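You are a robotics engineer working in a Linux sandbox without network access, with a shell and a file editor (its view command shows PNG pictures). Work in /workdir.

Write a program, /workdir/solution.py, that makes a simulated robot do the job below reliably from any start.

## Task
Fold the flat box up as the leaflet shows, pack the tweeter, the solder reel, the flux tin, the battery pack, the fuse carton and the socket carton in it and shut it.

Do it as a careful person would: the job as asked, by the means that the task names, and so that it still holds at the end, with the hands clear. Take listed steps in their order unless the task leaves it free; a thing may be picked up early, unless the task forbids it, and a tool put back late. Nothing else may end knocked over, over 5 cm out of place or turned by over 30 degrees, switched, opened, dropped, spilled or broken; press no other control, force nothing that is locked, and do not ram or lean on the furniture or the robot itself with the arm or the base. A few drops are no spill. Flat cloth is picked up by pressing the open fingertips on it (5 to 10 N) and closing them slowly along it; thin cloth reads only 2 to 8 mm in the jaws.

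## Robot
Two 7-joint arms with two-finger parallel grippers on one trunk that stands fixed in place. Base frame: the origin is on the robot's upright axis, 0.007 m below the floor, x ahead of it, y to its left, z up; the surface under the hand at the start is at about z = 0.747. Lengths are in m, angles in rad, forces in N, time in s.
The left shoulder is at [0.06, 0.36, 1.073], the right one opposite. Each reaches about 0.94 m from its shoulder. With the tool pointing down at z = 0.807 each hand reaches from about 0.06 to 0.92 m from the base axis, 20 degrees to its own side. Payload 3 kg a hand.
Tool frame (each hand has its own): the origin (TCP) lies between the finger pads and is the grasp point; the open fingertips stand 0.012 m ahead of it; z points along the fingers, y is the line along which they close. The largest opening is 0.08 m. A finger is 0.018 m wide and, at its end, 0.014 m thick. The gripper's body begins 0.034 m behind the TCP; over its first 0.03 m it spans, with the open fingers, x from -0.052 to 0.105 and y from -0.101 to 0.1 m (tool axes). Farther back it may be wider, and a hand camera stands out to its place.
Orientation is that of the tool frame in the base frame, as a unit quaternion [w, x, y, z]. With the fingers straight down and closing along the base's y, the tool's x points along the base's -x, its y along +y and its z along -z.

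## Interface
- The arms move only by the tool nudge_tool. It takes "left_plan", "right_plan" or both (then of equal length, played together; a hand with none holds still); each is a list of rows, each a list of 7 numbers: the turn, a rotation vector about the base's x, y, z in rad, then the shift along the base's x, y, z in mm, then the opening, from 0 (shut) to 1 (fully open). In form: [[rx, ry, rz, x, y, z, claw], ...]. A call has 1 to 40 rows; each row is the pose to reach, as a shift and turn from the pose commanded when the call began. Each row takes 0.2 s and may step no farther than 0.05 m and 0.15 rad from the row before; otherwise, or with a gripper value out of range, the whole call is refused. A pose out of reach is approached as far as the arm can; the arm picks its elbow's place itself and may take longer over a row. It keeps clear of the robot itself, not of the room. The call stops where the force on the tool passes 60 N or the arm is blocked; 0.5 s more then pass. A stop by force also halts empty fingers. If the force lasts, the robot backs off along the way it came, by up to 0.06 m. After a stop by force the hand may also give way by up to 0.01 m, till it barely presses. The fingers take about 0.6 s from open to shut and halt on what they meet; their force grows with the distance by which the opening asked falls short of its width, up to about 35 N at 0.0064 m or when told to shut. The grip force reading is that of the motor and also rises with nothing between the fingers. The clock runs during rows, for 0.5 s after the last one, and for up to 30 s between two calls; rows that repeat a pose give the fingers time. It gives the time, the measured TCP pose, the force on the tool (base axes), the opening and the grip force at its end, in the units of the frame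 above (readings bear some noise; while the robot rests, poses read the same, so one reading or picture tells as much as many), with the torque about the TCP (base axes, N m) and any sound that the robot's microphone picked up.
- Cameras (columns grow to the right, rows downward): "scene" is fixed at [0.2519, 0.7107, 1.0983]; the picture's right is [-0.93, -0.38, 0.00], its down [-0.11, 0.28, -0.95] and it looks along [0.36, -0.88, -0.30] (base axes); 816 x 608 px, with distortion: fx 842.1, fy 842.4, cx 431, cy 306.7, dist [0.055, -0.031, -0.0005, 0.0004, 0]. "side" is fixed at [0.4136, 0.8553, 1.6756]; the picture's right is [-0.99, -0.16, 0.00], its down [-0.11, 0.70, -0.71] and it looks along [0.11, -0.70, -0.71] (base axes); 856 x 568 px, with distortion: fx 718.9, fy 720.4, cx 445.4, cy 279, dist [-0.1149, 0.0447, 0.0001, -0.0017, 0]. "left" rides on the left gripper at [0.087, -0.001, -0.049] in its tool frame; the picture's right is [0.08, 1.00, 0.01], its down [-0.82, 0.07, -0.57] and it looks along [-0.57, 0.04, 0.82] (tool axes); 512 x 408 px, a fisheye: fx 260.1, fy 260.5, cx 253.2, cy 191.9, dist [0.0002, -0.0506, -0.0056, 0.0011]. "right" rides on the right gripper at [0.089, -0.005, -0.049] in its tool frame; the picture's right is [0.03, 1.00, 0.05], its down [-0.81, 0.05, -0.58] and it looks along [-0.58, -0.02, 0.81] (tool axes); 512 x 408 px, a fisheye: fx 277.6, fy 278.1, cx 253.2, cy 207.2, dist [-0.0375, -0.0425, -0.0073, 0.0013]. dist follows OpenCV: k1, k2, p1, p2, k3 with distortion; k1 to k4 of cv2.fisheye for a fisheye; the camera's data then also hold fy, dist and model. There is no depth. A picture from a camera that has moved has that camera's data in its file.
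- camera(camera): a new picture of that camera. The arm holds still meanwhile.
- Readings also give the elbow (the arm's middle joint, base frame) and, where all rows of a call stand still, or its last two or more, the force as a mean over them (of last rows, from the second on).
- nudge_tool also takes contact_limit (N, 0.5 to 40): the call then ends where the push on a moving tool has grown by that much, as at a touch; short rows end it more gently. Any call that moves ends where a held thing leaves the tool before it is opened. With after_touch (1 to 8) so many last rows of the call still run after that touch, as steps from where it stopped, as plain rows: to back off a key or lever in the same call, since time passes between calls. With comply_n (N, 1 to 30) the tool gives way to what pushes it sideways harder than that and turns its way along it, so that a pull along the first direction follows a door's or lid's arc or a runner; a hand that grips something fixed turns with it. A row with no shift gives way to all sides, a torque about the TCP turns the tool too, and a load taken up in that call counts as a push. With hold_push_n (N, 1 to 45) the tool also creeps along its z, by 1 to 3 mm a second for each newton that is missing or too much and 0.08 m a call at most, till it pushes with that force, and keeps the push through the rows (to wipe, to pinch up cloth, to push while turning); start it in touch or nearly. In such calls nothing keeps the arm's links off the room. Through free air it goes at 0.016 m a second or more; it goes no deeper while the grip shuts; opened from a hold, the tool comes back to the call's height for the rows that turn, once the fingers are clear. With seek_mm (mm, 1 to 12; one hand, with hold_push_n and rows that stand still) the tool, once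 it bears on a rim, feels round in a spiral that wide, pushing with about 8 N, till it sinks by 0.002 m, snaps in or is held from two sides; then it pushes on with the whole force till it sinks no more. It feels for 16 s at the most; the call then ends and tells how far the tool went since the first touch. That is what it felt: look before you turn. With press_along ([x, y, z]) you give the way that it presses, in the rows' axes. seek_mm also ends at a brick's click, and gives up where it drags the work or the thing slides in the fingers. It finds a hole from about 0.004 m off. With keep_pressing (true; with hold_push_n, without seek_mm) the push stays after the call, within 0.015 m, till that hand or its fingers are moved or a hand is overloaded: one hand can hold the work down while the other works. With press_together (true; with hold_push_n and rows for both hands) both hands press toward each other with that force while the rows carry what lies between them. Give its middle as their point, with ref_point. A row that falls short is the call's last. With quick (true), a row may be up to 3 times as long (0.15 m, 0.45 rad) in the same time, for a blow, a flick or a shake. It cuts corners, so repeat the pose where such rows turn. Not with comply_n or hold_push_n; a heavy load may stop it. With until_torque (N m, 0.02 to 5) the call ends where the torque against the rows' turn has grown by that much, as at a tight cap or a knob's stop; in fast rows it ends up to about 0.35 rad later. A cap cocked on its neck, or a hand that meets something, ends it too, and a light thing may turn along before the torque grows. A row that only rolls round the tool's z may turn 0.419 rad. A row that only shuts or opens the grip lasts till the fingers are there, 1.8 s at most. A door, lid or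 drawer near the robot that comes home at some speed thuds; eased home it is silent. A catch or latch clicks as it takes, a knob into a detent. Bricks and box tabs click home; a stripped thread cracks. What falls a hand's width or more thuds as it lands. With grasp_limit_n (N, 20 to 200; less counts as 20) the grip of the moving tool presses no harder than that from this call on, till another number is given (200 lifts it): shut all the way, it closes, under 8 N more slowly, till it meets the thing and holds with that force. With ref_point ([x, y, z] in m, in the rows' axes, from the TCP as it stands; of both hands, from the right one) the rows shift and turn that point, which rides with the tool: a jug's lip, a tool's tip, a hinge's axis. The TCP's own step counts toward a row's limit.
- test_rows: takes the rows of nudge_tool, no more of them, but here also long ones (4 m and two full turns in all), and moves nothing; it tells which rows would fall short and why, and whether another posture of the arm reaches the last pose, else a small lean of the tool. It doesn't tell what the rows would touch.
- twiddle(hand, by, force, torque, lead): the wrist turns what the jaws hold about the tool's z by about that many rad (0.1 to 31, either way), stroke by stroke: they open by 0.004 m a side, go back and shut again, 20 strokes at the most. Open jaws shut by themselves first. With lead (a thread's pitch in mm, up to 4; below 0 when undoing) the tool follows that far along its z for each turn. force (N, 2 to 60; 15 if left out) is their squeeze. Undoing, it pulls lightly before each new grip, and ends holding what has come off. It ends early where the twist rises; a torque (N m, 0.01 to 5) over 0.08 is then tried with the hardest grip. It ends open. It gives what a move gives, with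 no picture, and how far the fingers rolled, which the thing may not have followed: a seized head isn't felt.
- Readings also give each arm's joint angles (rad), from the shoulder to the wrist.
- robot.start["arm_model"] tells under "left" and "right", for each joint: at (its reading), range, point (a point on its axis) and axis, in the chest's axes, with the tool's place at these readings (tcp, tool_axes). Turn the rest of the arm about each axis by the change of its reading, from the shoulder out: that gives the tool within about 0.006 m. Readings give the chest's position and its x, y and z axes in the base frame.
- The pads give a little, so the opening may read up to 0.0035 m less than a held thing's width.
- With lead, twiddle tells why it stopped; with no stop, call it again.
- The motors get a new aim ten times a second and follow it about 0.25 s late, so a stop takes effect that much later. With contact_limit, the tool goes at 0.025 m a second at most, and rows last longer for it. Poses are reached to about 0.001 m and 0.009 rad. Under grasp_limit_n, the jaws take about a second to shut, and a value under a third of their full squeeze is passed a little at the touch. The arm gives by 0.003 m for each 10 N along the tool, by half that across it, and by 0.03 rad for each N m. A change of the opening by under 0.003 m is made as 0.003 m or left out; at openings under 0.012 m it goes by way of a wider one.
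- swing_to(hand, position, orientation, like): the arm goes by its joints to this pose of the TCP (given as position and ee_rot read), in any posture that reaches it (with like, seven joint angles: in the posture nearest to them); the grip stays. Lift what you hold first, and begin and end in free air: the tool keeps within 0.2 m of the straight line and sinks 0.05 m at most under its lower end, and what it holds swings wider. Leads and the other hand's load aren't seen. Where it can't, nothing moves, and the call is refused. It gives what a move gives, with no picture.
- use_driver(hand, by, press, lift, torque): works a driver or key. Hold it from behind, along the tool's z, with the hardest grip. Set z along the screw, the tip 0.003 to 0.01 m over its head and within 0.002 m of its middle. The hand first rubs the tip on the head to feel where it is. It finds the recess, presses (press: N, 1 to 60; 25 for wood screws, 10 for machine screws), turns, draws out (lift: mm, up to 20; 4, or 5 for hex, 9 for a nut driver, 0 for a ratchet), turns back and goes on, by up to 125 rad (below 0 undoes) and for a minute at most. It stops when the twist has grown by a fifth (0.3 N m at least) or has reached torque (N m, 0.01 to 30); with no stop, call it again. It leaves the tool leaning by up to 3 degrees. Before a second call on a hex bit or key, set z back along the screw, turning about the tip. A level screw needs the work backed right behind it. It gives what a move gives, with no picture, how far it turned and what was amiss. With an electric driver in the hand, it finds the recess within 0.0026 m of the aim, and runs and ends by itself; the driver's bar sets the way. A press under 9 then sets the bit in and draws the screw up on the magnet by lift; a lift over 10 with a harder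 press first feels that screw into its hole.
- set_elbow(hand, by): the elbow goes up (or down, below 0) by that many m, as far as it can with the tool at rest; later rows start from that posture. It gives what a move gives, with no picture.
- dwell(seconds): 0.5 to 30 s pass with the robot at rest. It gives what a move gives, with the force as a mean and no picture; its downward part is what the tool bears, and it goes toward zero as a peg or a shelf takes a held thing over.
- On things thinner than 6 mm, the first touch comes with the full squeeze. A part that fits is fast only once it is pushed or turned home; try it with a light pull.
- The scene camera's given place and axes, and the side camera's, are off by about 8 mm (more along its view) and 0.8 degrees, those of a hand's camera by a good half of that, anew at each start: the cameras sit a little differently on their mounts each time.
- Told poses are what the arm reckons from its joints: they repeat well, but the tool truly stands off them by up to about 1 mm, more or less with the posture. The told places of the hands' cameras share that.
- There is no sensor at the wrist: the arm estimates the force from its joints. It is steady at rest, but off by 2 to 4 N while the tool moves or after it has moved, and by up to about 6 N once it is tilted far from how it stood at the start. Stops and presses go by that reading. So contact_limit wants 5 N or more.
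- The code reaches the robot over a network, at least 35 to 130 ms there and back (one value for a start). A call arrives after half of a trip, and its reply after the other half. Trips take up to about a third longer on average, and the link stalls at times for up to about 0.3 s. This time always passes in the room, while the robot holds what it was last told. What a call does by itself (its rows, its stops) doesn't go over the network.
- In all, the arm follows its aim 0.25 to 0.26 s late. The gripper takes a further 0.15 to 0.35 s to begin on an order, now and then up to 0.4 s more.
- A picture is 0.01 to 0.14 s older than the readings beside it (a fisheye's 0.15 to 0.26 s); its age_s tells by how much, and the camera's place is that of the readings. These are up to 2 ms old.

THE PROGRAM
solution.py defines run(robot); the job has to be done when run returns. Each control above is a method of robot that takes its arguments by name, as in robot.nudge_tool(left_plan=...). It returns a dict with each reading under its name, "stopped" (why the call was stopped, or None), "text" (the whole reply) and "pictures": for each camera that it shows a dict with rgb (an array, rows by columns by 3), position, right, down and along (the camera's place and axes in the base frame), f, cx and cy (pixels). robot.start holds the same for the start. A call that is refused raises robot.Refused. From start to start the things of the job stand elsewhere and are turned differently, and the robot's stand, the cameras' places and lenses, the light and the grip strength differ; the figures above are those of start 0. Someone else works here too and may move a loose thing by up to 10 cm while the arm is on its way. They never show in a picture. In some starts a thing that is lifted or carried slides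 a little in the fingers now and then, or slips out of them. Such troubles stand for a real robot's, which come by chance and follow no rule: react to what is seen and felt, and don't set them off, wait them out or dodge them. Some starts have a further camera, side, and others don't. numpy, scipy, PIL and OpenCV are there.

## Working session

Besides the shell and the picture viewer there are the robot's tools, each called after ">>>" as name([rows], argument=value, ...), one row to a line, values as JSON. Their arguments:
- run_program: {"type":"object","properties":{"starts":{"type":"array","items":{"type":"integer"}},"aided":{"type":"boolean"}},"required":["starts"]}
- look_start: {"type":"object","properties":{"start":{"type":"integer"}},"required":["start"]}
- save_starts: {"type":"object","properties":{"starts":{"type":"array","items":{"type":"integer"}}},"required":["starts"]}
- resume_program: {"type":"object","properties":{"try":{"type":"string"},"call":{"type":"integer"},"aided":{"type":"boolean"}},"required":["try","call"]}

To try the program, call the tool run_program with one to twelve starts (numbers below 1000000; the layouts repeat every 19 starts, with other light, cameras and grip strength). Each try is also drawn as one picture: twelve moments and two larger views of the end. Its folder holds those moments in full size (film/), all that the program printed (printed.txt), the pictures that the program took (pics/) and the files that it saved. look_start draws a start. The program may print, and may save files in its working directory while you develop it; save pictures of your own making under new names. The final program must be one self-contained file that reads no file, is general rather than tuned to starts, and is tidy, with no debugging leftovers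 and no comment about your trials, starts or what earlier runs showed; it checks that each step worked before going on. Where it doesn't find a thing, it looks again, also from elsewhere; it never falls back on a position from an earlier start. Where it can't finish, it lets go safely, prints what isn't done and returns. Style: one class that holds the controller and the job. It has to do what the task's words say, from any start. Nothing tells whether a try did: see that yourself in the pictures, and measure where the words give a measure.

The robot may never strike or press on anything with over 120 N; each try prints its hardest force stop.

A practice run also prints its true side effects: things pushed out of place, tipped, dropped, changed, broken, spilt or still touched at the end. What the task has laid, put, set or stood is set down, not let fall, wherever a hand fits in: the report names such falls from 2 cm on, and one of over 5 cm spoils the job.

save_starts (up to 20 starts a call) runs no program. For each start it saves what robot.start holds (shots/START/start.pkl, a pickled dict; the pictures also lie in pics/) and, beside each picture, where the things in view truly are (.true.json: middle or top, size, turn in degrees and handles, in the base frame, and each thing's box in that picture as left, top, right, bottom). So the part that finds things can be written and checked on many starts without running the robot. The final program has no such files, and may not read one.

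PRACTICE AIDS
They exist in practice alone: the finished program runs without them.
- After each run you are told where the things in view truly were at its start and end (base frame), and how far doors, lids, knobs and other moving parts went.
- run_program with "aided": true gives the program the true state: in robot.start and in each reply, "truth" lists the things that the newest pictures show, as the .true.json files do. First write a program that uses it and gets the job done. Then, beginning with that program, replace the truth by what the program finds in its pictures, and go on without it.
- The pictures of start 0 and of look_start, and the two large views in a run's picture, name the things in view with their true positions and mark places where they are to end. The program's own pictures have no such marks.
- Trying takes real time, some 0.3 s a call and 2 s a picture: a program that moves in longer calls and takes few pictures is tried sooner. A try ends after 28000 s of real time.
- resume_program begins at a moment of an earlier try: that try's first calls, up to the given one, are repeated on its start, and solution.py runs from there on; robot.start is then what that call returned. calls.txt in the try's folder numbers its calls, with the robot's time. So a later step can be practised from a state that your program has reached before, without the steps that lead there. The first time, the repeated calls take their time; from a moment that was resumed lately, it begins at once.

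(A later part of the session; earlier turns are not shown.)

```bash
cd /workdir; wc dev/*.py
```

```text
    33     90   1739 dev/cam.py
    15     55   1196 dev/cfg.py
    17     67    962 dev/drift.py
    23     78   1051 dev/ed.py
    57    213   3307 dev/fake.py
   403   2615  20276 dev/geo.py
     6     29    420 dev/jl.py
   703   4679  38159 dev/job.py
    49    152   3183 dev/kin.py
   102    448   6303 dev/lib.py
    13     46    695 dev/mont.py
    25     78   1446 dev/pair.py
   250    810  16475 dev/steps.py
    11     44    714 dev/summ.py
    16     64    755 dev/tr.py
    30    115   1926 dev/tv.py
    62    304   4331 dev/wrap.py
  1815   9887 102938 total
```

```bash
cd /workdir/dev; cat job.py
```

```text
from geo import *


# ---------------------------------------------------------------- poses of a hand
# A pose is (the place between the fingertips, the tool's axes, the opening).

TIP = 12.0  # from the TCP to the fingertips
FINGER = 13.5  # from a finger's pad to its back
NARROW, WIDE = 22, 80
SHOULDERS = {'left': np.array([60, 360, 0]), 'right': np.array([60, -360, 0])}

# sway and twist of a finger whose corners take turns to bite an edge and to raise it
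WALK = [(0, 10), (7, 10), (7, 0), (7, -10), (-13, -10), (-13, 0), (-13, 10), (0, 10)]


def facing(heading, lean_x=0, lean_y=0):
    """Tool axes with the fingers down: where the camera's side heads, and how the hand leans toward x and y."""
    return turn(Y, lean_x) @ turn(X, -lean_y) @ turn(Z, heading) @ np.diag([1.0, -1, -1])


def pose_to_base(frame, pose):
    tip, tool, gap = pose
    axes = axes_of(frame)
    return to_base(frame, tip), axes @ tool * [1, np.linalg.det(axes), 1], gap


def raised(pose, by):
    return pose[0] + by * Z, *pose[1:]


def opened(pose, gap):
    return *pose[:2], gap


def turn_between(a, b):
    return Rotation.from_matrix(b[1] @ a[1].T).as_rotvec()


def blend(a, b, share):
    return a[0] + (b[0] - a[0]) * share, turn(turn_between(a, b), np.degrees(share)) @ a[1], a[2] + (b[2] - a[2]) * share


def tcp_of(pose):
    return pose[0] - TIP * pose[1][:, 2]


def pusher(heading, through=(0, 0, 0), finger=1, usual_sway=0):
    """Poses that set one finger's back against the box, by its distance out from a point and its height."""
    upright = facing(heading)
    along, inward = upright[:, 0], finger * upright[:, 1]

    def pose(out, z, gap=WIDE, lean=0, sway=usual_sway, twist=0):
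        tool = turn(np.cross(along, inward), twist) @ turn(np.cross(Z, inward), lean) @ turn(np.cross(along, Z), sway) @ upright
        return through - out * inward + z * Z - finger * (FINGER + gap / 2) * tool[:, 1], tool, gap

    return pose


def on_face(crease, radius, angle):
    """Distance out and height of a point on the outer face of a panel that is folded by this angle."""
    return crease + radius * cosd(angle) + CARD / 2 * sind(angle), radius * sind(angle) + CARD / 2 * (1 - cosd(angle))


def on_lid(back, lid, along, inside):
    """y and z of a point that rides on the lid."""
    slope = back + lid
    return (81.5 + 45 * cosd(back) + along * cosd(slope) - inside * sind(slope),
            CARD / 2 + 45 * sind(back) + along * sind(slope) + inside * cosd(slope))


def at_near_wing(out, back, lid):
    """A finger's back holds the near wing in."""
    tool = turn(Z, -20) @ facing(-90, 25)
    return np.array([out, *on_lid(back, lid, 122, 20)]) - tool @ [9, FINGER + WIDE / 2, 0], tool, WIDE


def astride_far_wing(out, back, lid, along=122, slant=15):
    """One pad holds the far wing in, while the other fingertip bears on the lid."""
    rise = min(90, 180 - back - lid)
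    across = np.array([cosd(slant), sind(slant) * sind(rise), sind(slant) * cosd(rise)])
    down = unit(across * across[2] - Z)
    tool = np.column_stack([np.cross(across, down), across, down])
    bearing = np.array([WIDE * cosd(slant) - out, *on_lid(back, lid, along, -CARD / 2)])
    return bearing + tool @ [9, -WIDE / 2, 0], tool, WIDE


def room(obstacles, pose):
    """How far the hand stays from the obstacles, which are given by points on their tops."""
    tip, tool, gap = pose
    near = obstacles[(np.linalg.norm((obstacles - tip)[:, :2], axis=1) < 180) & (obstacles[:, 2] > tip[2] - .5)]
    points = (np.concatenate([np.minimum(near, [np.inf, np.inf, tip[2] + up]) for up in (15, 55, 130)]) - tip) @ tool
    points[:, 1] = abs(points[:, 1])
    blocks = [((-9, gap / 2, -46), (9, gap / 2 + FINGER, 0)), ((-10, gap / 2, -46), (10, gap / 2 + 28, -28)),
              ((-32, 0, -300), (32, 101, -46)), ((-55, 0, -300), (114, 35, -46))]
    return min(np.linalg.norm(points - np.clip(points, *block), axis=1).min(initial=99) for block in blocks)


def from_shoulder(hand, points):
    """How far these points lie from a shoulder, seen from above, and the heading back to it."""
    x, y, _ = np.moveaxis(SHOULDERS[hand] - points[..., :3], -1, 0)
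    return np.hypot(x, y), np.degrees(np.arctan2(y, x))


def rim_of(frame, size):
    """Points round the top of a part, which is a disc where its length and width agree."""
    ring = np.array([[cosd(a), sind(a), 2] for a in range(0, 360, 15)])
    if size[0] != size[1]:
        ring[:, :2] /= abs(ring[:, :2]).max(1, keepdims=True)
    return to_base(frame, ring * size / 2)


# half width, least y and greatest y of what the blank and the fingers need, on the move and at work
MOVING_ZONES = [(145, -180, 322), (15, -234, 376)]
WORKING_ZONES = MOVING_ZONES + [(200, -25, 25), (190, 190, 240)]
HAND_ZONES = [(272, -60, 60), (260, 150, 280), (60, -330, 470)]


def within(zones, frame, points, margin):
    x, y, _ = np.moveaxis(to_frame(frame, points), -1, 0)
    return np.any([np.hypot(np.maximum(abs(x) - half, 0), y - np.clip(y, low, high)) < margin
                   for half, low, high in zones], axis=0)


LATCHED = {'front': 90, 'top': 80, 'inner': 100, 'side+': 89, 'side-': 89, 'front ear+': 90, 'front ear-': 90}
SHUT = dict.fromkeys(('back', 'lid', 'flap', 'wing+', 'wing-'), 90)

ROUGH_SIZE = np.array([56, 56, 23])  # holds any part, however it is turned
# where each part is to lie in the box, and the heading that keeps the fingers clear of the ears there
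SLOTS = {'tweeter': (50, 40, 35), 'solder reel': (-50, 40, -35), 'flux tin': (0, 42, 0),
         'battery pack': (0, -22, 0), 'fuse carton': (59, -22, 0), 'socket carton': (-59, -22, 0)}


class Job:
    """Folds the box, packs it and shuts it. Lengths are in mm and angles in degrees.

    In the box's frame, y points to the lid and x to the robot. The fore hand is the one at the front wall,
    the aft hand the one at the lid. A step that goes wrong raises RuntimeError.
    """

    def __init__(self, robot):
        self.robot, self.reply = robot, robot.start
        self.aim = {hand: self.measured(hand) for hand in HANDS}
        self.heard = ''
        self.seats = {hand: np.zeros(6) for hand in HANDS}
        self.whites = {hand: np.ones(3) for hand in HANDS}
        self.fore, self.aft = HANDS
        self.box = self.station = self.bench = self.wood = self.heights = None
        self.angles = dict.fromkeys(PANELS, 0.0)
        self.views, self.parts, self.finished = [], {}, []

    # ------------------------------------------------------------ controller

    def measured(self, hand):
        w, *xyz = self.reply[hand + '_ee_rot']
        tool = Rotation.from_quat([*xyz, w]).as_matrix()
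        return 1000 * np.array(self.reply[hand + '_position']) + TIP * tool[:, 2], tool, 1000 * self.reply[hand + '_finger_gap']

    def move(self, ways, step=40, **options):
        """Takes the hands, in time with each other, through their poses in the base frame; step is a row's length."""
        rows, last, self.views = [], self.aim, []
        for k in range(max(map(len, ways.values()))):
            goal = {hand: way[min(k, len(way) - 1)] for hand, way in ways.items()}
            count = max(max(np.linalg.norm(goal[hand][0] - last[hand][0]) / step,
                            np.linalg.norm(turn_between(last[hand], goal[hand])) / .145) for hand in ways)
            rows += [{hand: blend(last[hand], goal[hand], share) for hand in ways}
                     for share in np.linspace(0, 1, int(count - 1e-6) + 2)[1:]]
            last = goal
        for first in range(0, len(rows), 40):
            part = rows[first:first + 40]
            plans = {hand + '_plan': [np.r_[turn_between(self.aim[hand], row[hand]), tcp_of(row[hand]) - tcp_of(self.aim[hand]),
                                            np.clip(row[hand][2] / WIDE, 0, 1)].tolist() for row in part] for hand in ways}
            self.reply = self.robot.nudge_tool(**plans, **options)
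            self.aim.update(part[-1])
            self.heard += ''.join(line for line in self.reply['text'].splitlines() if line.startswith('heard'))
            if self.reply['stopped'] or 'out of reach' in self.reply['text']:
                self.aim = {hand: opened(self.measured(hand), self.aim[hand][2]) for hand in HANDS}
                raise RuntimeError(self.reply['stopped'] or 'out of reach')

    def work(self, ways, step=40, **options):
        """As move, with the poses in the box's frame."""
        self.move({hand: [pose_to_base(self.box, pose) for pose in way] for hand, way in ways.items()}, step, **options)

    def lower(self, poses, above=70):
        """Brings the hands down on their poses from so far above, feeling for anything in the way."""
        if above > 28:
            self.move({hand: [raised(pose, above)] for hand, pose in poses.items()})
        self.move({hand: [raised(pose, 28)] for hand, pose in poses.items()}, 11)
        self.move({hand: [pose] for hand, pose in poses.items()}, 5, contact_limit=12)

    def come_down(self, poses, above=70):
        """As lower, with the poses in the box's frame."""
        self.lower({hand: pose_to_base(self.box, pose) for hand, pose in poses.items()}, above)

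    def rise(self):
        """Lets go and lifts both hands straight up, clear of the work."""
        self.move({hand: [raised(opened(pose, min(self.measured(hand)[2] + 10, WIDE)), by)
                          for by in (0, 0, 0, max(self.box[2] + 110 - pose[0][2], 0))]
                   for hand, pose in self.aim.items()}, 12, grasp_limit_n=200)

    def tuck_elbow(self, hand, slack=.3):
        """In free air, brings an elbow that has wandered sideways back over its arm, and away from the wall."""
        _, tool, _ = pose = self.aim[hand]
        s = 1 if hand == 'right' else -1
        x, y, _ = tcp_of(pose) - 200 * tool[:, 2] - SHOULDERS[hand]
        bearing, roll = s * np.arctan2(y, x), s * np.arctan2(tool[1, 0] * x - tool[0, 0] * y, -tool[0, 0] * x - tool[1, 0] * y)
        for _ in range(2):
            like = np.array(self.reply[hand + '_joint angles'])
            if abs(like[2] - min(bearing - .1, 0)) > slack:
                like[::2] = max(bearing, .1), min(bearing - .1, 0), 0, roll
                *xyz, w = Rotation.from_matrix(tool).as_quat().tolist()
                self.reply = self.robot.swing_to(hand=hand, position=(tcp_of(pose) / 1000).tolist(),
                                                 orientation=[w, *xyz], like=like.tolist())

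    def wait(self, seconds):
        self.reply = self.robot.dwell(seconds=seconds)

    def achieve(self, task, step, *arguments):
        """Repeats a step, which looks before it acts, till it finds that nothing is left for it to do."""
        for _ in range(8):
            try:
                if step(*arguments):
                    return
            except RuntimeError as setback:
                print(f'Setback in {task}: {setback}')
                with suppress(RuntimeError):
                    self.rise()
        raise RuntimeError(f'{task} failed')

    def look_from(self, poses):
        self.move({hand: [pose] * 3 for hand, pose in poses.items()})
        views = []
        for hand in poses:
            pose = self.measured(hand)
            picture = self.robot.camera(camera=hand)['pictures'][hand]
            views.append({**make_view(picture, tcp_of(pose), *pose[1:], self.seats[hand]), 'white': self.whites[hand]})
        for hand in poses:
            self.tuck_elbow(hand)
        return views

    # ------------------------------------------------------------ finding things

    def look_around(self):
        views = []
        for x, y, z, heading, tilt in ((450, 300, 1070, 0, 15), (600, 270, 1050, 25, 20), (520, 170, 1020, -65, 5)):
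            views += self.look_from({hand: (np.array([x, s * y, z]), turn(Z, s * heading) @ facing(180, tilt), WIDE)
                                     for hand, s in zip(HANDS, (1, -1))})
        return views

    def gauge_height(self):
        """Feels for the blank's top with both hands."""
        heights = []
        poses = {self.fore: (np.array([0, -115, 14]), facing(0), 0), self.aft: (np.array([-60, 200, 14]), facing(0), 0)}
        self.come_down(poses)
        for depth in range(3, 34, 3):
            self.work({hand: [raised(pose, -depth)] for hand, pose in poses.items()})
            for hand in list(poses):
                if self.measured(hand)[0][2] > self.aim[hand][0][2] + 2.5:
                    heights.append(self.measured(hand)[0][2] - CARD)
                    del poses[hand]
            if not poses:
                self.box[2] = np.mean(heights)
                return self.rise()
        raise RuntimeError('the blank was not felt')

    def survey(self):
        """Finds the blank, which also serves to calibrate the cameras, and charts the bench."""
        views = self.look_around()
        self.box = find_box(views[2:], np.array([600, 0, 740, 180.0]), self.angles, (220, 300), np.arange(-90, 270, 6))
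        self.box = fit_box(views, self.box, self.angles, calibrate=True)[0]
        if agreement(views, self.box, self.angles) < .75:
            raise RuntimeError('the flat box was not found')
        self.fore, self.aft = HANDS if cosd(self.box[3]) < 0 else HANDS[::-1]
        self.gauge_height()
        self.box = fit_box(views, self.box, self.angles, calibrate=True, level=False, reaches=(6, 4, 3))[0]
        card = to_base(self.box, lattice(np.linspace(-80, 80, 9), np.linspace(-160, 260, 20), [CARD])[:, :, 0])
        for k, hand in enumerate(HANDS):
            self.whites[hand][:] = np.nanmedian([sample(view['rgb'], project(view, card)) for view in views[k::2]], axis=(0, 1, 2))
        self.wood, self.bench, self.heights = chart_bench(views, self.box)
        self.spot_parts(views)
        for place, _ in self.parts.values():
            self.heights[(np.linalg.norm((CELLS - place[:3])[..., :2], axis=2) < 48) & (self.heights < TALL)] = 0
        self.views, self.station = views, self.work_place()
        return True

    def spot_parts(self, views, ruled_out=()):
        """Notes the rough places of the parts that were unknown or have been moved."""
        free = (morph(self.heights >= TALL, cv2.MORPH_DILATE, 9) == 0) & (to_frame(self.bench, CELLS)[..., 0] < -10)
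        free &= (CELLS[..., 0] < 960) & (abs(CELLS[..., 1]) < 620)
        for place in ruled_out:
            free &= np.linalg.norm((CELLS - place[:3])[..., :2], axis=2) > 30
        for name, place in find_parts(views, self.wood, free, self.box[2]).items():
            if name not in self.parts or np.linalg.norm(self.parts[name][0][:3] - place) > 25:
                self.parts[name] = np.r_[place, 180], ROUGH_SIZE

    def inspect(self, expected=None):
        """Looks at the box from both ends, for its place and shape. Returns whether these creases are as expected."""
        self.views = views = self.views or self.look_from(
            {self.fore: pose_to_base(self.box, ((20, -140, 220), facing(-60), WIDE)),
             self.aft: pose_to_base(self.box, ((-45, 240, 230), facing(95), WIDE))})
< truncated lines 300-437 >
...each, reach - 300], axis=0)
        tip, tool, _ = self.aim[hand]
        cost = np.linalg.norm((CELLS - tip)[..., :2], axis=2) - 30 * np.minimum(spare, 0) + 1e4 * self.in_the_way(CELLS, 44)
        best = np.unravel_index(cost.argmin(), cost.shape)
        pitch = np.degrees(np.arcsin(tool[2, 0]))
        self.carry(hand, name, (CELLS[best] + tip[2] * Z, turn(Z, home[best]) @ facing(0, -pitch), 0))

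    def make_room(self):
        for name in PARTS:
            self.achieve(f'moving the {name} aside', self.clear_away, name)

    def slide_box(self):
        """Pushes the box to its station between a finger at each end, canted so that they ride up on the bench."""
        self.inspect()
        if (abs(self.box - self.station) < [8, 15, 9, 3]).all():
            return True
        self.make_room()
        self.inspect()

        def beside(off, z):
            return {hand: pusher(0, finger=s)(end + off, z, NARROW, lean=4, sway=-10)
                    for hand, s, end in ((self.fore, -1, 177), (self.aft, 1, 319))}

        self.come_down(beside(8, 5))
        self.work({hand: [beside(8, 1)[hand], beside(-2.5, 1)[hand]] for hand in HANDS}, 4)
        frames = np.linspace(self.box, self.station, 21)
        self.move({hand: [pose_to_base(frame, pose) for frame in frames] for hand, pose in beside(-2.5, 1).items()}, 10)
        self.box = frames[-1]
        self.work({hand: [beside(6, 2)[hand], beside(6, 90)[hand]] for hand in HANDS})

    # ------------------------------------------------------------ folding

    def pin(self, hand, pose, force=20):
        """Holds the box down, with fingertips that touch it in this pose."""
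        self.come_down({hand: raised(pose, 5)}, 60)
        unloaded = self.reply[hand + '_contact_force'][2]
        self.work({hand: [raised(pose, -9)]}, 4)
        missing = force + unloaded - self.reply[hand + '_contact_force'][2]
        if missing > 3:
            self.work({hand: [raised(pose, -9 - min(missing / 1.7, 8))]}, 4)

    def crease(self, expected, fold, *arguments):
        """Makes a fold, unless its creases are seen to rest as expected."""
        if self.inspect(expected):
            return True
        fold(*arguments)

    def raise_edge(self, hand, pose, crease, length, top=48):
        """Walks a flat panel's edge up the back of a finger, swings the panel up by it, and spreads the jaws.

        Short panels need a firm push, which is gauged by how far the arm flexes.
        """
        edge, flex = crease + length, np.clip(280 / length, 3, 5.5)
        bite = 2 * flex
        self.come_down({hand: pose(edge + 8, 4, NARROW)}, 45)
        self.work({hand: [pose(edge + 8, -1, NARROW, 4, 0), pose(edge - 6, -1, NARROW, 4, 0), pose(edge - 6, 2, NARROW, 0, 0)]}, 4)
        for _ in range(3 if length < 50 else 2):
            self.work({hand: [pose(edge - bite + abs(twist) / 10, 2, NARROW, sway=sway, twist=twist) for sway, twist in WALK]})
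            bite += np.clip(2 * (flex - np.linalg.norm((self.measured(hand)[0] - self.aim[hand][0])[:2])), 0, flex / 2)
        arc = [pose(crease + length * cosd(angle) - np.interp(angle, (20, 48), (bite, 7.5)),
                    max(2, length * sind(angle) - 6 - length / 45), NARROW, sway=0)
               for angle in (0, 14, *range(20, top, 10), top)]
        self.work({hand: arc + [opened(arc[-1], WIDE)]}, max(3, length / 14))

    def side_pusher(self, hand, y, stagger=0, swivel=0):
        """The left hand takes the near side and the right hand the far one; they lean apart, for their wrists to pass."""
        mirror, s = (1 if each == 'left' else -1 for each in (self.fore, hand))
        return pusher(mirror * (swivel - 90 * s), (y - mirror * s * stagger) * Y, mirror, -13)

    def side_pushers(self, y):
        """The left hand takes the near side and the right hand the far one, with their cameras turned apart."""
        s = 1 if self.fore == 'left' else -1
        return {'left': pusher(-90 * s, y * Y, s), 'right': pusher(90 * s, y * Y, s)}

    def fold_side(self, s, y, crease, length):
        """Folds up a side wall or a wing with one hand, while the other holds the blank down across from it."""
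        hand, other = HANDS[::s]
        push, hold = self.side_pusher(hand, y, 28), self.side_pusher(other, y, 48, 20)(52, CARD + 1, lean=2.5)
        ready = {each: [self.side_pusher(each, y, 70)(135 - gap / 2, 90, gap)] for each, gap in ((hand, NARROW), (other, WIDE))}
        self.work(ready)
        for each in HANDS:
            self.tuck_elbow(each)
        self.pin(other, hold, 28)
        self.raise_edge(hand, push, crease, length)
        self.wait(1)
        self.work({hand: [push(crease + 33, length - 14, NARROW)] * 3}, 8)
        self.work({hand: [push(crease + 35, 55, NARROW)] + ready[hand], other: [raised(hold, 55)] + ready[other]}, 20)

    def set_sides(self):
        """Bends both side walls far over, so that they spring back upright."""
        push = {hand: self.side_pusher(hand, 0) for hand in HANDS}
        start = {hand: pose(138, 27, NARROW) for hand, pose in push.items()}
        self.come_down(start, 70)
        self.work({hand: [pose(120, 31, NARROW), pose(88, 33)] for hand, pose in push.items()}, 5)
        arcs = {hand: [pose(*on_face(96.5, 36, angle), lean=-6) for angle in np.linspace(105, 153, 5)] for hand, pose in push.items()}
        self.work(arcs, 5)
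        self.wait(4)
        self.work({hand: arc[::-1] + [raised(start[hand], z) for z in (8, 8, 8, 70)] for hand, arc in arcs.items()}, 12)

    def pin_floor(self):
        self.pin(self.aft, (np.array([0, 60, CARD + 2]), facing(90, 0, 14), WIDE))

    def pin_front_wall(self, x):
        self.pin(self.fore, (np.array([x, -78, 50]), facing(-90, 0, -14), WIDE))

    def fold_ear(self, s, end, top):
        """Swings an ear in with the shut fingers, far enough that it springs back square; end is -1 at the front."""
        hand = self.fore if end < 0 else self.aft
        hinge = np.array([s * (98.5 - 1.5 * end), end * 78.4, 24])

        def pose(angle, off=0):
            along, behind = np.array([-s * sind(angle), end * cosd(angle), 0]), np.array([s * cosd(angle), end * sind(angle), 0])
            off += 4.5 + 11 * abs(cosd(angle)) + 6 * abs(sind(angle))
            return hinge + 42 * along + off * behind, facing(90 * end, 0, 10 * end), 0

        if end < 0:
            self.pin_floor()
        else:
            self.pin_front_wall(-20 * s)
        self.come_down({hand: pose(0, 8)}, 60)
        self.work({hand: [pose(angle) for angle in np.linspace(0, top, 11)]}, 12)
        self.wait(4)
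        self.work({hand: [pose(angle) for angle in np.linspace(top, 70, 5)] + [raised(pose(70), 60)]}, 20)
        self.rise()

    def fold_front(self):
        """Raises the front wall, rolls the inner wall over the ears and presses its tabs home."""
        push = pusher(0, finger=-1)
        self.pin_floor()
        self.raise_edge(self.fore, push, 81.5, 95.5, 68)
        self.work({self.fore: [push(out, z, lean=lean) for out, z, lean in (
            (79, 86, 0), (62, 84, 0), (52, 75, 0), (51, 66, -4), (46, 57, -8), (42, 50, -10), (36, 48, -10))]}, 6)
        self.work({self.aft: [((0, 70, 20), facing(90, 0, 14), WIDE), ((0, 200, 100), facing(90), WIDE)]}, 15)
        for out, z, lean, sway in ((49.5, 36, -5, 0), (49, 22, 0, 0), (55, 16, 0, 6), (63.5, 13, 0, 12), (70, 12, 0, 15)):
            self.squeeze([push(out - FINGER, z, 84.5 - out, lean, sway)])
        grip = np.array([0, -78, 12]), facing(0, -15), 0
        self.heard = ''
        self.squeeze([grip] * 4, grasp_limit_n=20)
        for depth in (5, 9, 12, 14, 16, 18, 20):
            if self.heard.count('click') < 2:
                self.squeeze([raised(grip, -depth)])
        self.squeeze([raised(grip, -2)])
        self.squeeze([opened(grip, WIDE), raised(opened(grip, WIDE), 25)], grasp_limit_n=200)
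        self.rise()

    def squeeze(self, way, **options):
        """Moves the fore hand slowly about the double wall, whose giving way reads as a lost grip."""
        for _ in range(3):
            try:
                return self.work({self.fore: way}, 4, **options)
            except RuntimeError as stop:
                if 'left the tool' not in str(stop):
                    raise

    def fold_back(self):
        """Raises the back wall by the lid, and lays the lid out again for its wings and flap."""
        corner, middle = pusher(0, -112 * X), pusher(0, -45 * X)

        def by_wing(out, z, gap=WIDE, lean=0, sway=0, twist=0):
            return corner(out, z, gap, lean, sway + 6 * min(z / 110, 1), twist - 17 * max(1 - z / 130, 0))

        self.pin_front_wall(0)
        self.raise_edge(self.aft, by_wing, 81.5, 186.5)
        self.work({self.aft: [by_wing(77.5 + 185 * cosd(angle), 187 * sind(angle) - 10) for angle in (65, 75, 85)]}, 12)
        over = [corner(*on_lid(back, lid, along, -CARD / 2), lean=lean, sway=6) for back, lid, along, lean in (
            (45, 15, 140, 0), (60, 28, 128, 0), (68, 32, 122, 0), (76, 34, 115, -5), (84, 36, 115, -10), (90, 41, 115, -10))]
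        self.work({self.aft: over[2:]}, 10)
        down = [middle(radius * cosd(angle) - 25.5, CARD + radius * sind(angle)) for angle, radius in (
            (80, 212), (65, 208), (50, 200), (35, 192), (20, 190), (8, 190), (2, 190))]
        self.work({self.aft: over[-2::-1] + [corner(200, 260), middle(10, 255)] + down}, 20)
        self.work({self.aft: [middle(164.5, 1)]}, 4)
        self.wait(4)
        self.work({self.aft: down[-2:2:-1]}, 20)
        self.rise()

    def fold_flap(self):
        """Bends the lid's flap far over, so that it springs back square."""
        push, hold = pusher(0, -35 * X), (np.array([-35, 150, CARD + 2]), facing(-90, 0, -12), WIDE)
        self.work({self.aft: [push(327, 120, NARROW)]})
        self.tuck_elbow(self.aft)
        self.pin(self.fore, hold)
        self.raise_edge(self.aft, push, 279.6, 39.4)
        arc = [push(*on_face(279.6, 31, angle)) for angle in (70, 90, 110, 125, 140, 150)]
        self.work({self.aft: arc[3:]}, 4)
        self.work({self.fore: [raised(hold, 20), ((-35, 130, 90), *hold[1:]), ((0, -40, 90), *hold[1:])]}, 15)
        self.work({self.aft: [push(*on_face(279.6, 31, 164))]}, 3)
        self.wait(4)
        self.work({self.aft: arc[::-1] + [push(305, 80)]}, 8)

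    # ------------------------------------------------------------ packing and shutting

    def stowed(self, name):
        """Whether a part was last seen on the box's floor, clear of the other parts and of the slots yet to be filled."""
        places = {part: to_frame(self.box, place[:3])[:2] for part, (place, _) in self.parts.items()}
        inside = {part: place for part, place in places.items() if (abs(place) < [85, 66]).all()}
        return name in inside and all(np.linalg.norm(inside[name] - inside.get(other, SLOTS[other][:2])) > (33 if other in inside else 43)
                                      for other in PARTS if other != name)

    def stow(self, name):
        hand = self.sight(name)
        if self.stowed(name):
            return True
        if self.take(hand, name):
            x, y, heading = SLOTS[name]
            z = self.aim[hand][0][2] - self.box[2] + CARD
            self.carry(hand, name, pose_to_base(self.box, ((x, y, z), facing(heading), 0)))
        else:
            self.set_aside(hand, name)

    def pack(self):
        """Packs the parts that are not seen in the box."""
        view = self.close_up(self.fore, self.box)
        missing = [name for name in PARTS if not (self.stowed(name) and self.refit(view, name, 55) and self.stowed(name))]
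        for name in missing:
            self.inspect()
            self.achieve(f'packing the {name}', self.stow, name)
        return not missing

    def raise_lid(self):
        """Swings the lid up by its end, till it leans over the box."""
        tip, tool, _ = astride_far_wing(122, 90, 0)
        self.come_down({self.aft: (np.array([tip[0], 304, 6]), tool, WIDE)}, 110)
        self.pin_front_wall(0)
        self.work({self.aft: [((tip[0], 79.5 + 198 * cosd(angle), max(199 * sind(angle) - 12, 6)), tool, WIDE)
                              for angle in (0, 8, 15, 25, 35, 50, 65, 80)]}, 10)
        self.work({self.aft: [astride_far_wing(122, *bend) for bend in ((62, 28, 138), (72, 32, 128), (80, 38), (86, 41))]}, 10)
        self.wait(2)
        self.work({self.aft: [astride_far_wing(122, 76, 36), astride_far_wing(122, 68, 32)]}, 20)

    def shut(self):
        """Lowers the lid with both wings held in, and presses it home."""
        def both(out, *bends):
            return {self.fore: [at_near_wing(out, *bend) for bend in bends], self.aft: [astride_far_wing(out, *bend) for bend in bends]}

        self.raise_lid()
        self.work({self.fore: [((0, -78, 70), facing(-90, 0, -14), WIDE), ((150, -100, 120), facing(-100, 15), WIDE),
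                               at_near_wing(128, 68, 32)]})
        self.work(both(122, (68, 32)))
        self.work(both(85, (68, 32)), 4)
        self.work(both(85, (72, 48), (76, 60), (80, 72), (82, 80), (85, 82)), 8)
        self.work(both(100, (85, 82)), 6)
        self.work({self.fore: [at_near_wing(125, 83, 76)], self.aft: [astride_far_wing(100, 85, 82, slant=0)]})
        home = astride_far_wing(100, 90, 90, slant=0)
        self.work({self.aft: [home, raised(home, -4)]}, 3)
        self.wait(4)
        self.rise()

    # ------------------------------------------------------------ the job

    def steps(self):
        return [('finding the box', self.survey),
                ('moving the box within reach', self.slide_box),
                ('folding the near side', self.crease, {'side+': 50}, self.fold_side, 1, 0, 96.5, 45.5),
                ('folding the far side', self.crease, {'side-': 50}, self.fold_side, -1, 0, 96.5, 45.5),
                ('setting the sides upright', self.crease, {'side+': 88, 'side-': 88}, self.set_sides),
                ('folding the near front ear', self.crease, {'front ear+': 80}, self.fold_ear, 1, -1, 138),
                ('folding the far front ear', self.crease, {'front ear-': 80}, self.fold_ear, -1, -1, 138),
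                ('locking the front wall', self.crease, LATCHED, self.fold_front),
                ('folding the near back ear', self.crease, {'back ear+': 92}, self.fold_ear, 1, 1, 157),
                ('folding the far back ear', self.crease, {'back ear-': 92}, self.fold_ear, -1, 1, 157),
                ('folding the back wall', self.crease, {'lid': 8}, self.fold_back),
                ('folding the near wing', self.crease, {'wing+': 55}, self.fold_side, 1, 220, 92, 38),
                ('folding the far wing', self.crease, {'wing-': 55}, self.fold_side, -1, 220, 92, 38),
                ('folding the flap', self.crease, {'flap': 94}, self.fold_flap),
                ('packing the parts', self.pack),
                ('shutting the lid', self.crease, SHUT, self.shut)]
```

```bash
cd /workdir/dev; sed -n 294,440p job.py
```

```text
    def inspect(self, expected=None):
        """Looks at the box from both ends, for its place and shape. Returns whether these creases are as expected."""
        self.views = views = self.views or self.look_from(
            {self.fore: pose_to_base(self.box, ((20, -140, 220), facing(-60), WIDE)),
             self.aft: pose_to_base(self.box, ((-45, 240, 230), facing(95), WIDE))})
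        expected = expected or {}
        shapes = [self.angles] + [{**self.angles, **expected}] * bool(expected)
        loose = list({*expected, *['lid'] * bool(self.angles['lid'])})
        for search in (False, True):
            frames = [find_box(views, self.box, shape, (128, 128), np.arange(-48, 49, 6)) if search else self.box for shape in shapes]
            frame, angles = max((fit_box(views, *guess, loose) for guess in zip(frames, shapes)), key=lambda fit: agreement(views, *fit))
            if agreement(views, frame, angles) > (.5 if search else .75):
                self.box, self.angles = frame, angles
                return all(angles[name] > .75 * angle for name, angle in expected.items())
        raise RuntimeError('the box was not found')

    def close_up(self, hand, place):
        """Looks down on this place from close by, with the other hand out of the way."""
        reach, home = from_shoulder(hand, place)
        tip = to_frame(self.bench, SHOULDERS[hand] - turn(Z, home)[:, 0] * np.clip(reach + 20, 300, 760))
        tip = to_base(self.bench, [tip[0], min(tip[1], -135), 130])
        other = HANDS[hand == 'left']
        self.move({other: [(SHOULDERS[other] * .95 + [380, 0, self.box[2] + 250], facing(180), WIDE)],
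                   hand: [(np.r_[self.aim[hand][0][:2], tip[2]], facing(180), WIDE)]})
        return self.look_from({hand: (tip, facing(home), WIDE)})[0]

    def refit(self, view, name, span):
        """Updates a part's frame and size, if it shows in this picture within the span of where it was."""
        others = [place for other, (place, _) in self.parts.items() if other != name]
        found = fit_part(view, name, self.parts[name][0], self.wood, others, span)
        if found:
            self.parts[name] = found
        return bool(found)

    def sight(self, name):
        """Finds a part exactly, and its neighbours. Returns the hand that is over it."""
        ruled_out = []
        for _ in range(5):
            if name not in self.parts:
                self.spot_parts(self.look_around(), ruled_out)
            if name in self.parts:
                place = self.parts[name][0]
                hand = HANDS[int(place[1] < 0)]
                view = self.close_up(hand, place)
                if not self.refit(view, name, 135):
                    ruled_out.append(self.parts.pop(name)[0])
                elif np.linalg.norm(self.parts[name][0][:2] - place[:2]) < 25:
                    for other, (at, _) in self.parts.items():
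                        if other != name and np.linalg.norm(at[:2] - place[:2]) < 110:
                            self.refit(view, other, 55)
                    return hand
        raise RuntimeError(f'the {name} was not found')

    def take(self, hand, name):
        """Grips a part where there is most room. Returns whether that grip is fit for packing."""
        place, size = self.parts[name]
        reach, home = from_shoulder(hand, place)
        lean = turn(turn(Z, home)[:, 1], np.clip((reach - 785) / 5, 0, 16))
        tip = place[:3] + (1.5 if name == 'solder reel' else 5) * Z
        obstacles, grips = self.obstacles(name), []
        for by in range(0, 360, 10 if size[0] == size[1] else 90):
            swivel, width = abs((place[3] + by - home + 180) % 360 - 180), size[int(by % 180 == 0)]
            tool = lean @ facing(place[3] + by)
            for slack in (22, 12) * bool(swivel < 100):
                grip = tip + max(abs(tool[2, 1]) * ((width + slack) / 2 + FINGER) - 4, 0) * Z, tool, width + slack
                merit = min(room(obstacles, grip), 12) + slack / 5 - swivel / 50 - 7 * (width > size[1])
                grips.append((merit, width, grip))
        _, width, grip = max(grips, key=lambda entry: entry[0])
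        self.lower({hand: grip})
        self.move({hand: [opened(grip, 0)] * 3}, grasp_limit_n=20)
        if abs(self.measured(hand)[2] + 1.5 - width) > 7:
            raise RuntimeError(f'the {name} was missed')
        return reach < 795 and width == size[1]

    def carry(self, hand, name, goal):
        """Takes the held part just over what lies between and sets it down, or back where it was if the goal is taken."""
        start, obstacles = self.aim[hand], self.obstacles(name)
        obstacles = obstacles[obstacles[:, 2] < self.box[2] + TALL]
        track = np.linspace(start[0], goal[0], 30)[:, None, :2]
        below = obstacles[np.linalg.norm(obstacles[:, :2] - track, axis=2).min(0) < 55, 2]
        level = max([*below, self.box[2] + 12]) + 23
        for pose in (goal, start):
            try:
                self.move({hand: [raised(self.aim[hand], level - self.aim[hand][0][2])]}, 15)
                self.move({hand: [raised(pose, level - pose[0][2])]}, 30)
                self.lower({hand: pose}, 28)
            except RuntimeError as stop:
                print(f'Carrying the {name}: {stop}')
            if self.measured(hand)[2] < 8 or np.linalg.norm(self.aim[hand][0] - pose[0]) < 10:
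                break
        self.parts[name] = np.r_[self.aim[hand][0][:2], self.box[2], 180], ROUGH_SIZE
        free = opened(self.aim[hand], self.measured(hand)[2] + 12)
        self.move({hand: [free] * 3 + [raised(free, 25)]}, 7, grasp_limit_n=200)
        self.move({hand: [raised(free, 90)]}, 20)

    def clear_away(self, name):
        if name in self.parts and not self.in_the_way(self.parts[name][0][:3], 34):
            return True
        hand = self.sight(name)
        if self.in_the_way(self.parts[name][0][:3], 34):
            self.take(hand, name)
            self.set_aside(hand, name)
            self.sight(name)
        return not self.in_the_way(self.parts[name][0][:3], 34)

    def obstacles(self, but):
        """Points on top of all that stands on the bench, but for one part."""
        return np.concatenate([(CELLS + np.multiply.outer(self.box[2] + self.heights, Z))[self.heights > 0],
                               to_base(self.box, folded(self.angles)[0] + CARD / 2 * Z),
                               *[rim_of(*part) for name, part in self.parts.items() if name != but]])

    # ------------------------------------------------------------ making room

    def work_place(self):
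        """The frame in which both arms reach all round the blank: square to the bench, near its front edge.

        The depths on offer keep the near panels' edges well off the bench's edge, on which a fingertip would catch.
        """
        def frame(depth, y):
            edge = self.bench[0] - (y - self.bench[1]) * sind(self.bench[3]) / cosd(self.bench[3])
            return np.array([edge + depth, y, self.box[2], self.box[3] + (self.bench[3] - self.box[3] + 90) % 180 - 90])

        def cost(place):
            reach = from_shoulder('right', to_base(place, [[-175, 0, 0], [-165, 214, 0]]))[0].max()
            blocked = (within(WORKING_ZONES, place, CELLS[self.heights > 0], 10).sum()
                       + 5 * within(HAND_ZONES, place, CELLS[self.heights >= TALL], 1).sum())
            return abs(place[0] - 510) + abs(place[1] - (60 if self.fore == 'left' else -110)) + 4 * max(reach - 772, 0) + blocked

        return min((frame(depth, y) for depth in (190, 175, 160, 112, 100, 88) for y in range(-150, 111, 10)), key=cost)

    def in_the_way(self, points, margin):
        swept = [within(MOVING_ZONES, frame, points, margin) for frame in np.linspace(self.box, self.station, 12)]
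        return within(WORKING_ZONES, self.station, points, margin) | np.any(swept, axis=0)

    def set_aside(self, hand, name):
        """Sets the held part down on the nearest bare wood that is out of the way and leaves room to grip it."""
        taken = np.zeros(self.heights.shape, bool)
        cells = np.int32(np.round((self.obstacles(name) - CELLS[0, 0])[:, :2] / CELL))
        taken[tuple(np.clip(cells, 0, np.array(taken.shape) - 1).T)] = True
        reach, home = from_shoulder(hand, CELLS)
        spare = np.min([CELL * ndimage.distance_transform_edt(~taken) - 62,
                        CELL * ndimage.distance_transform_edt(self.heights < TALL) - 130,
                        -to_frame(self.bench, CELLS)[..., 0] - 55, 760 - reach, reach - 300], axis=0)
        tip, tool, _ = self.aim[hand]
        cost = np.linalg.norm((CELLS - tip)[..., :2], axis=2) - 30 * np.minimum(spare, 0) + 1e4 * self.in_the_way(CELLS, 44)
        best = np.unravel_index(cost.argmin(), cost.shape)
```

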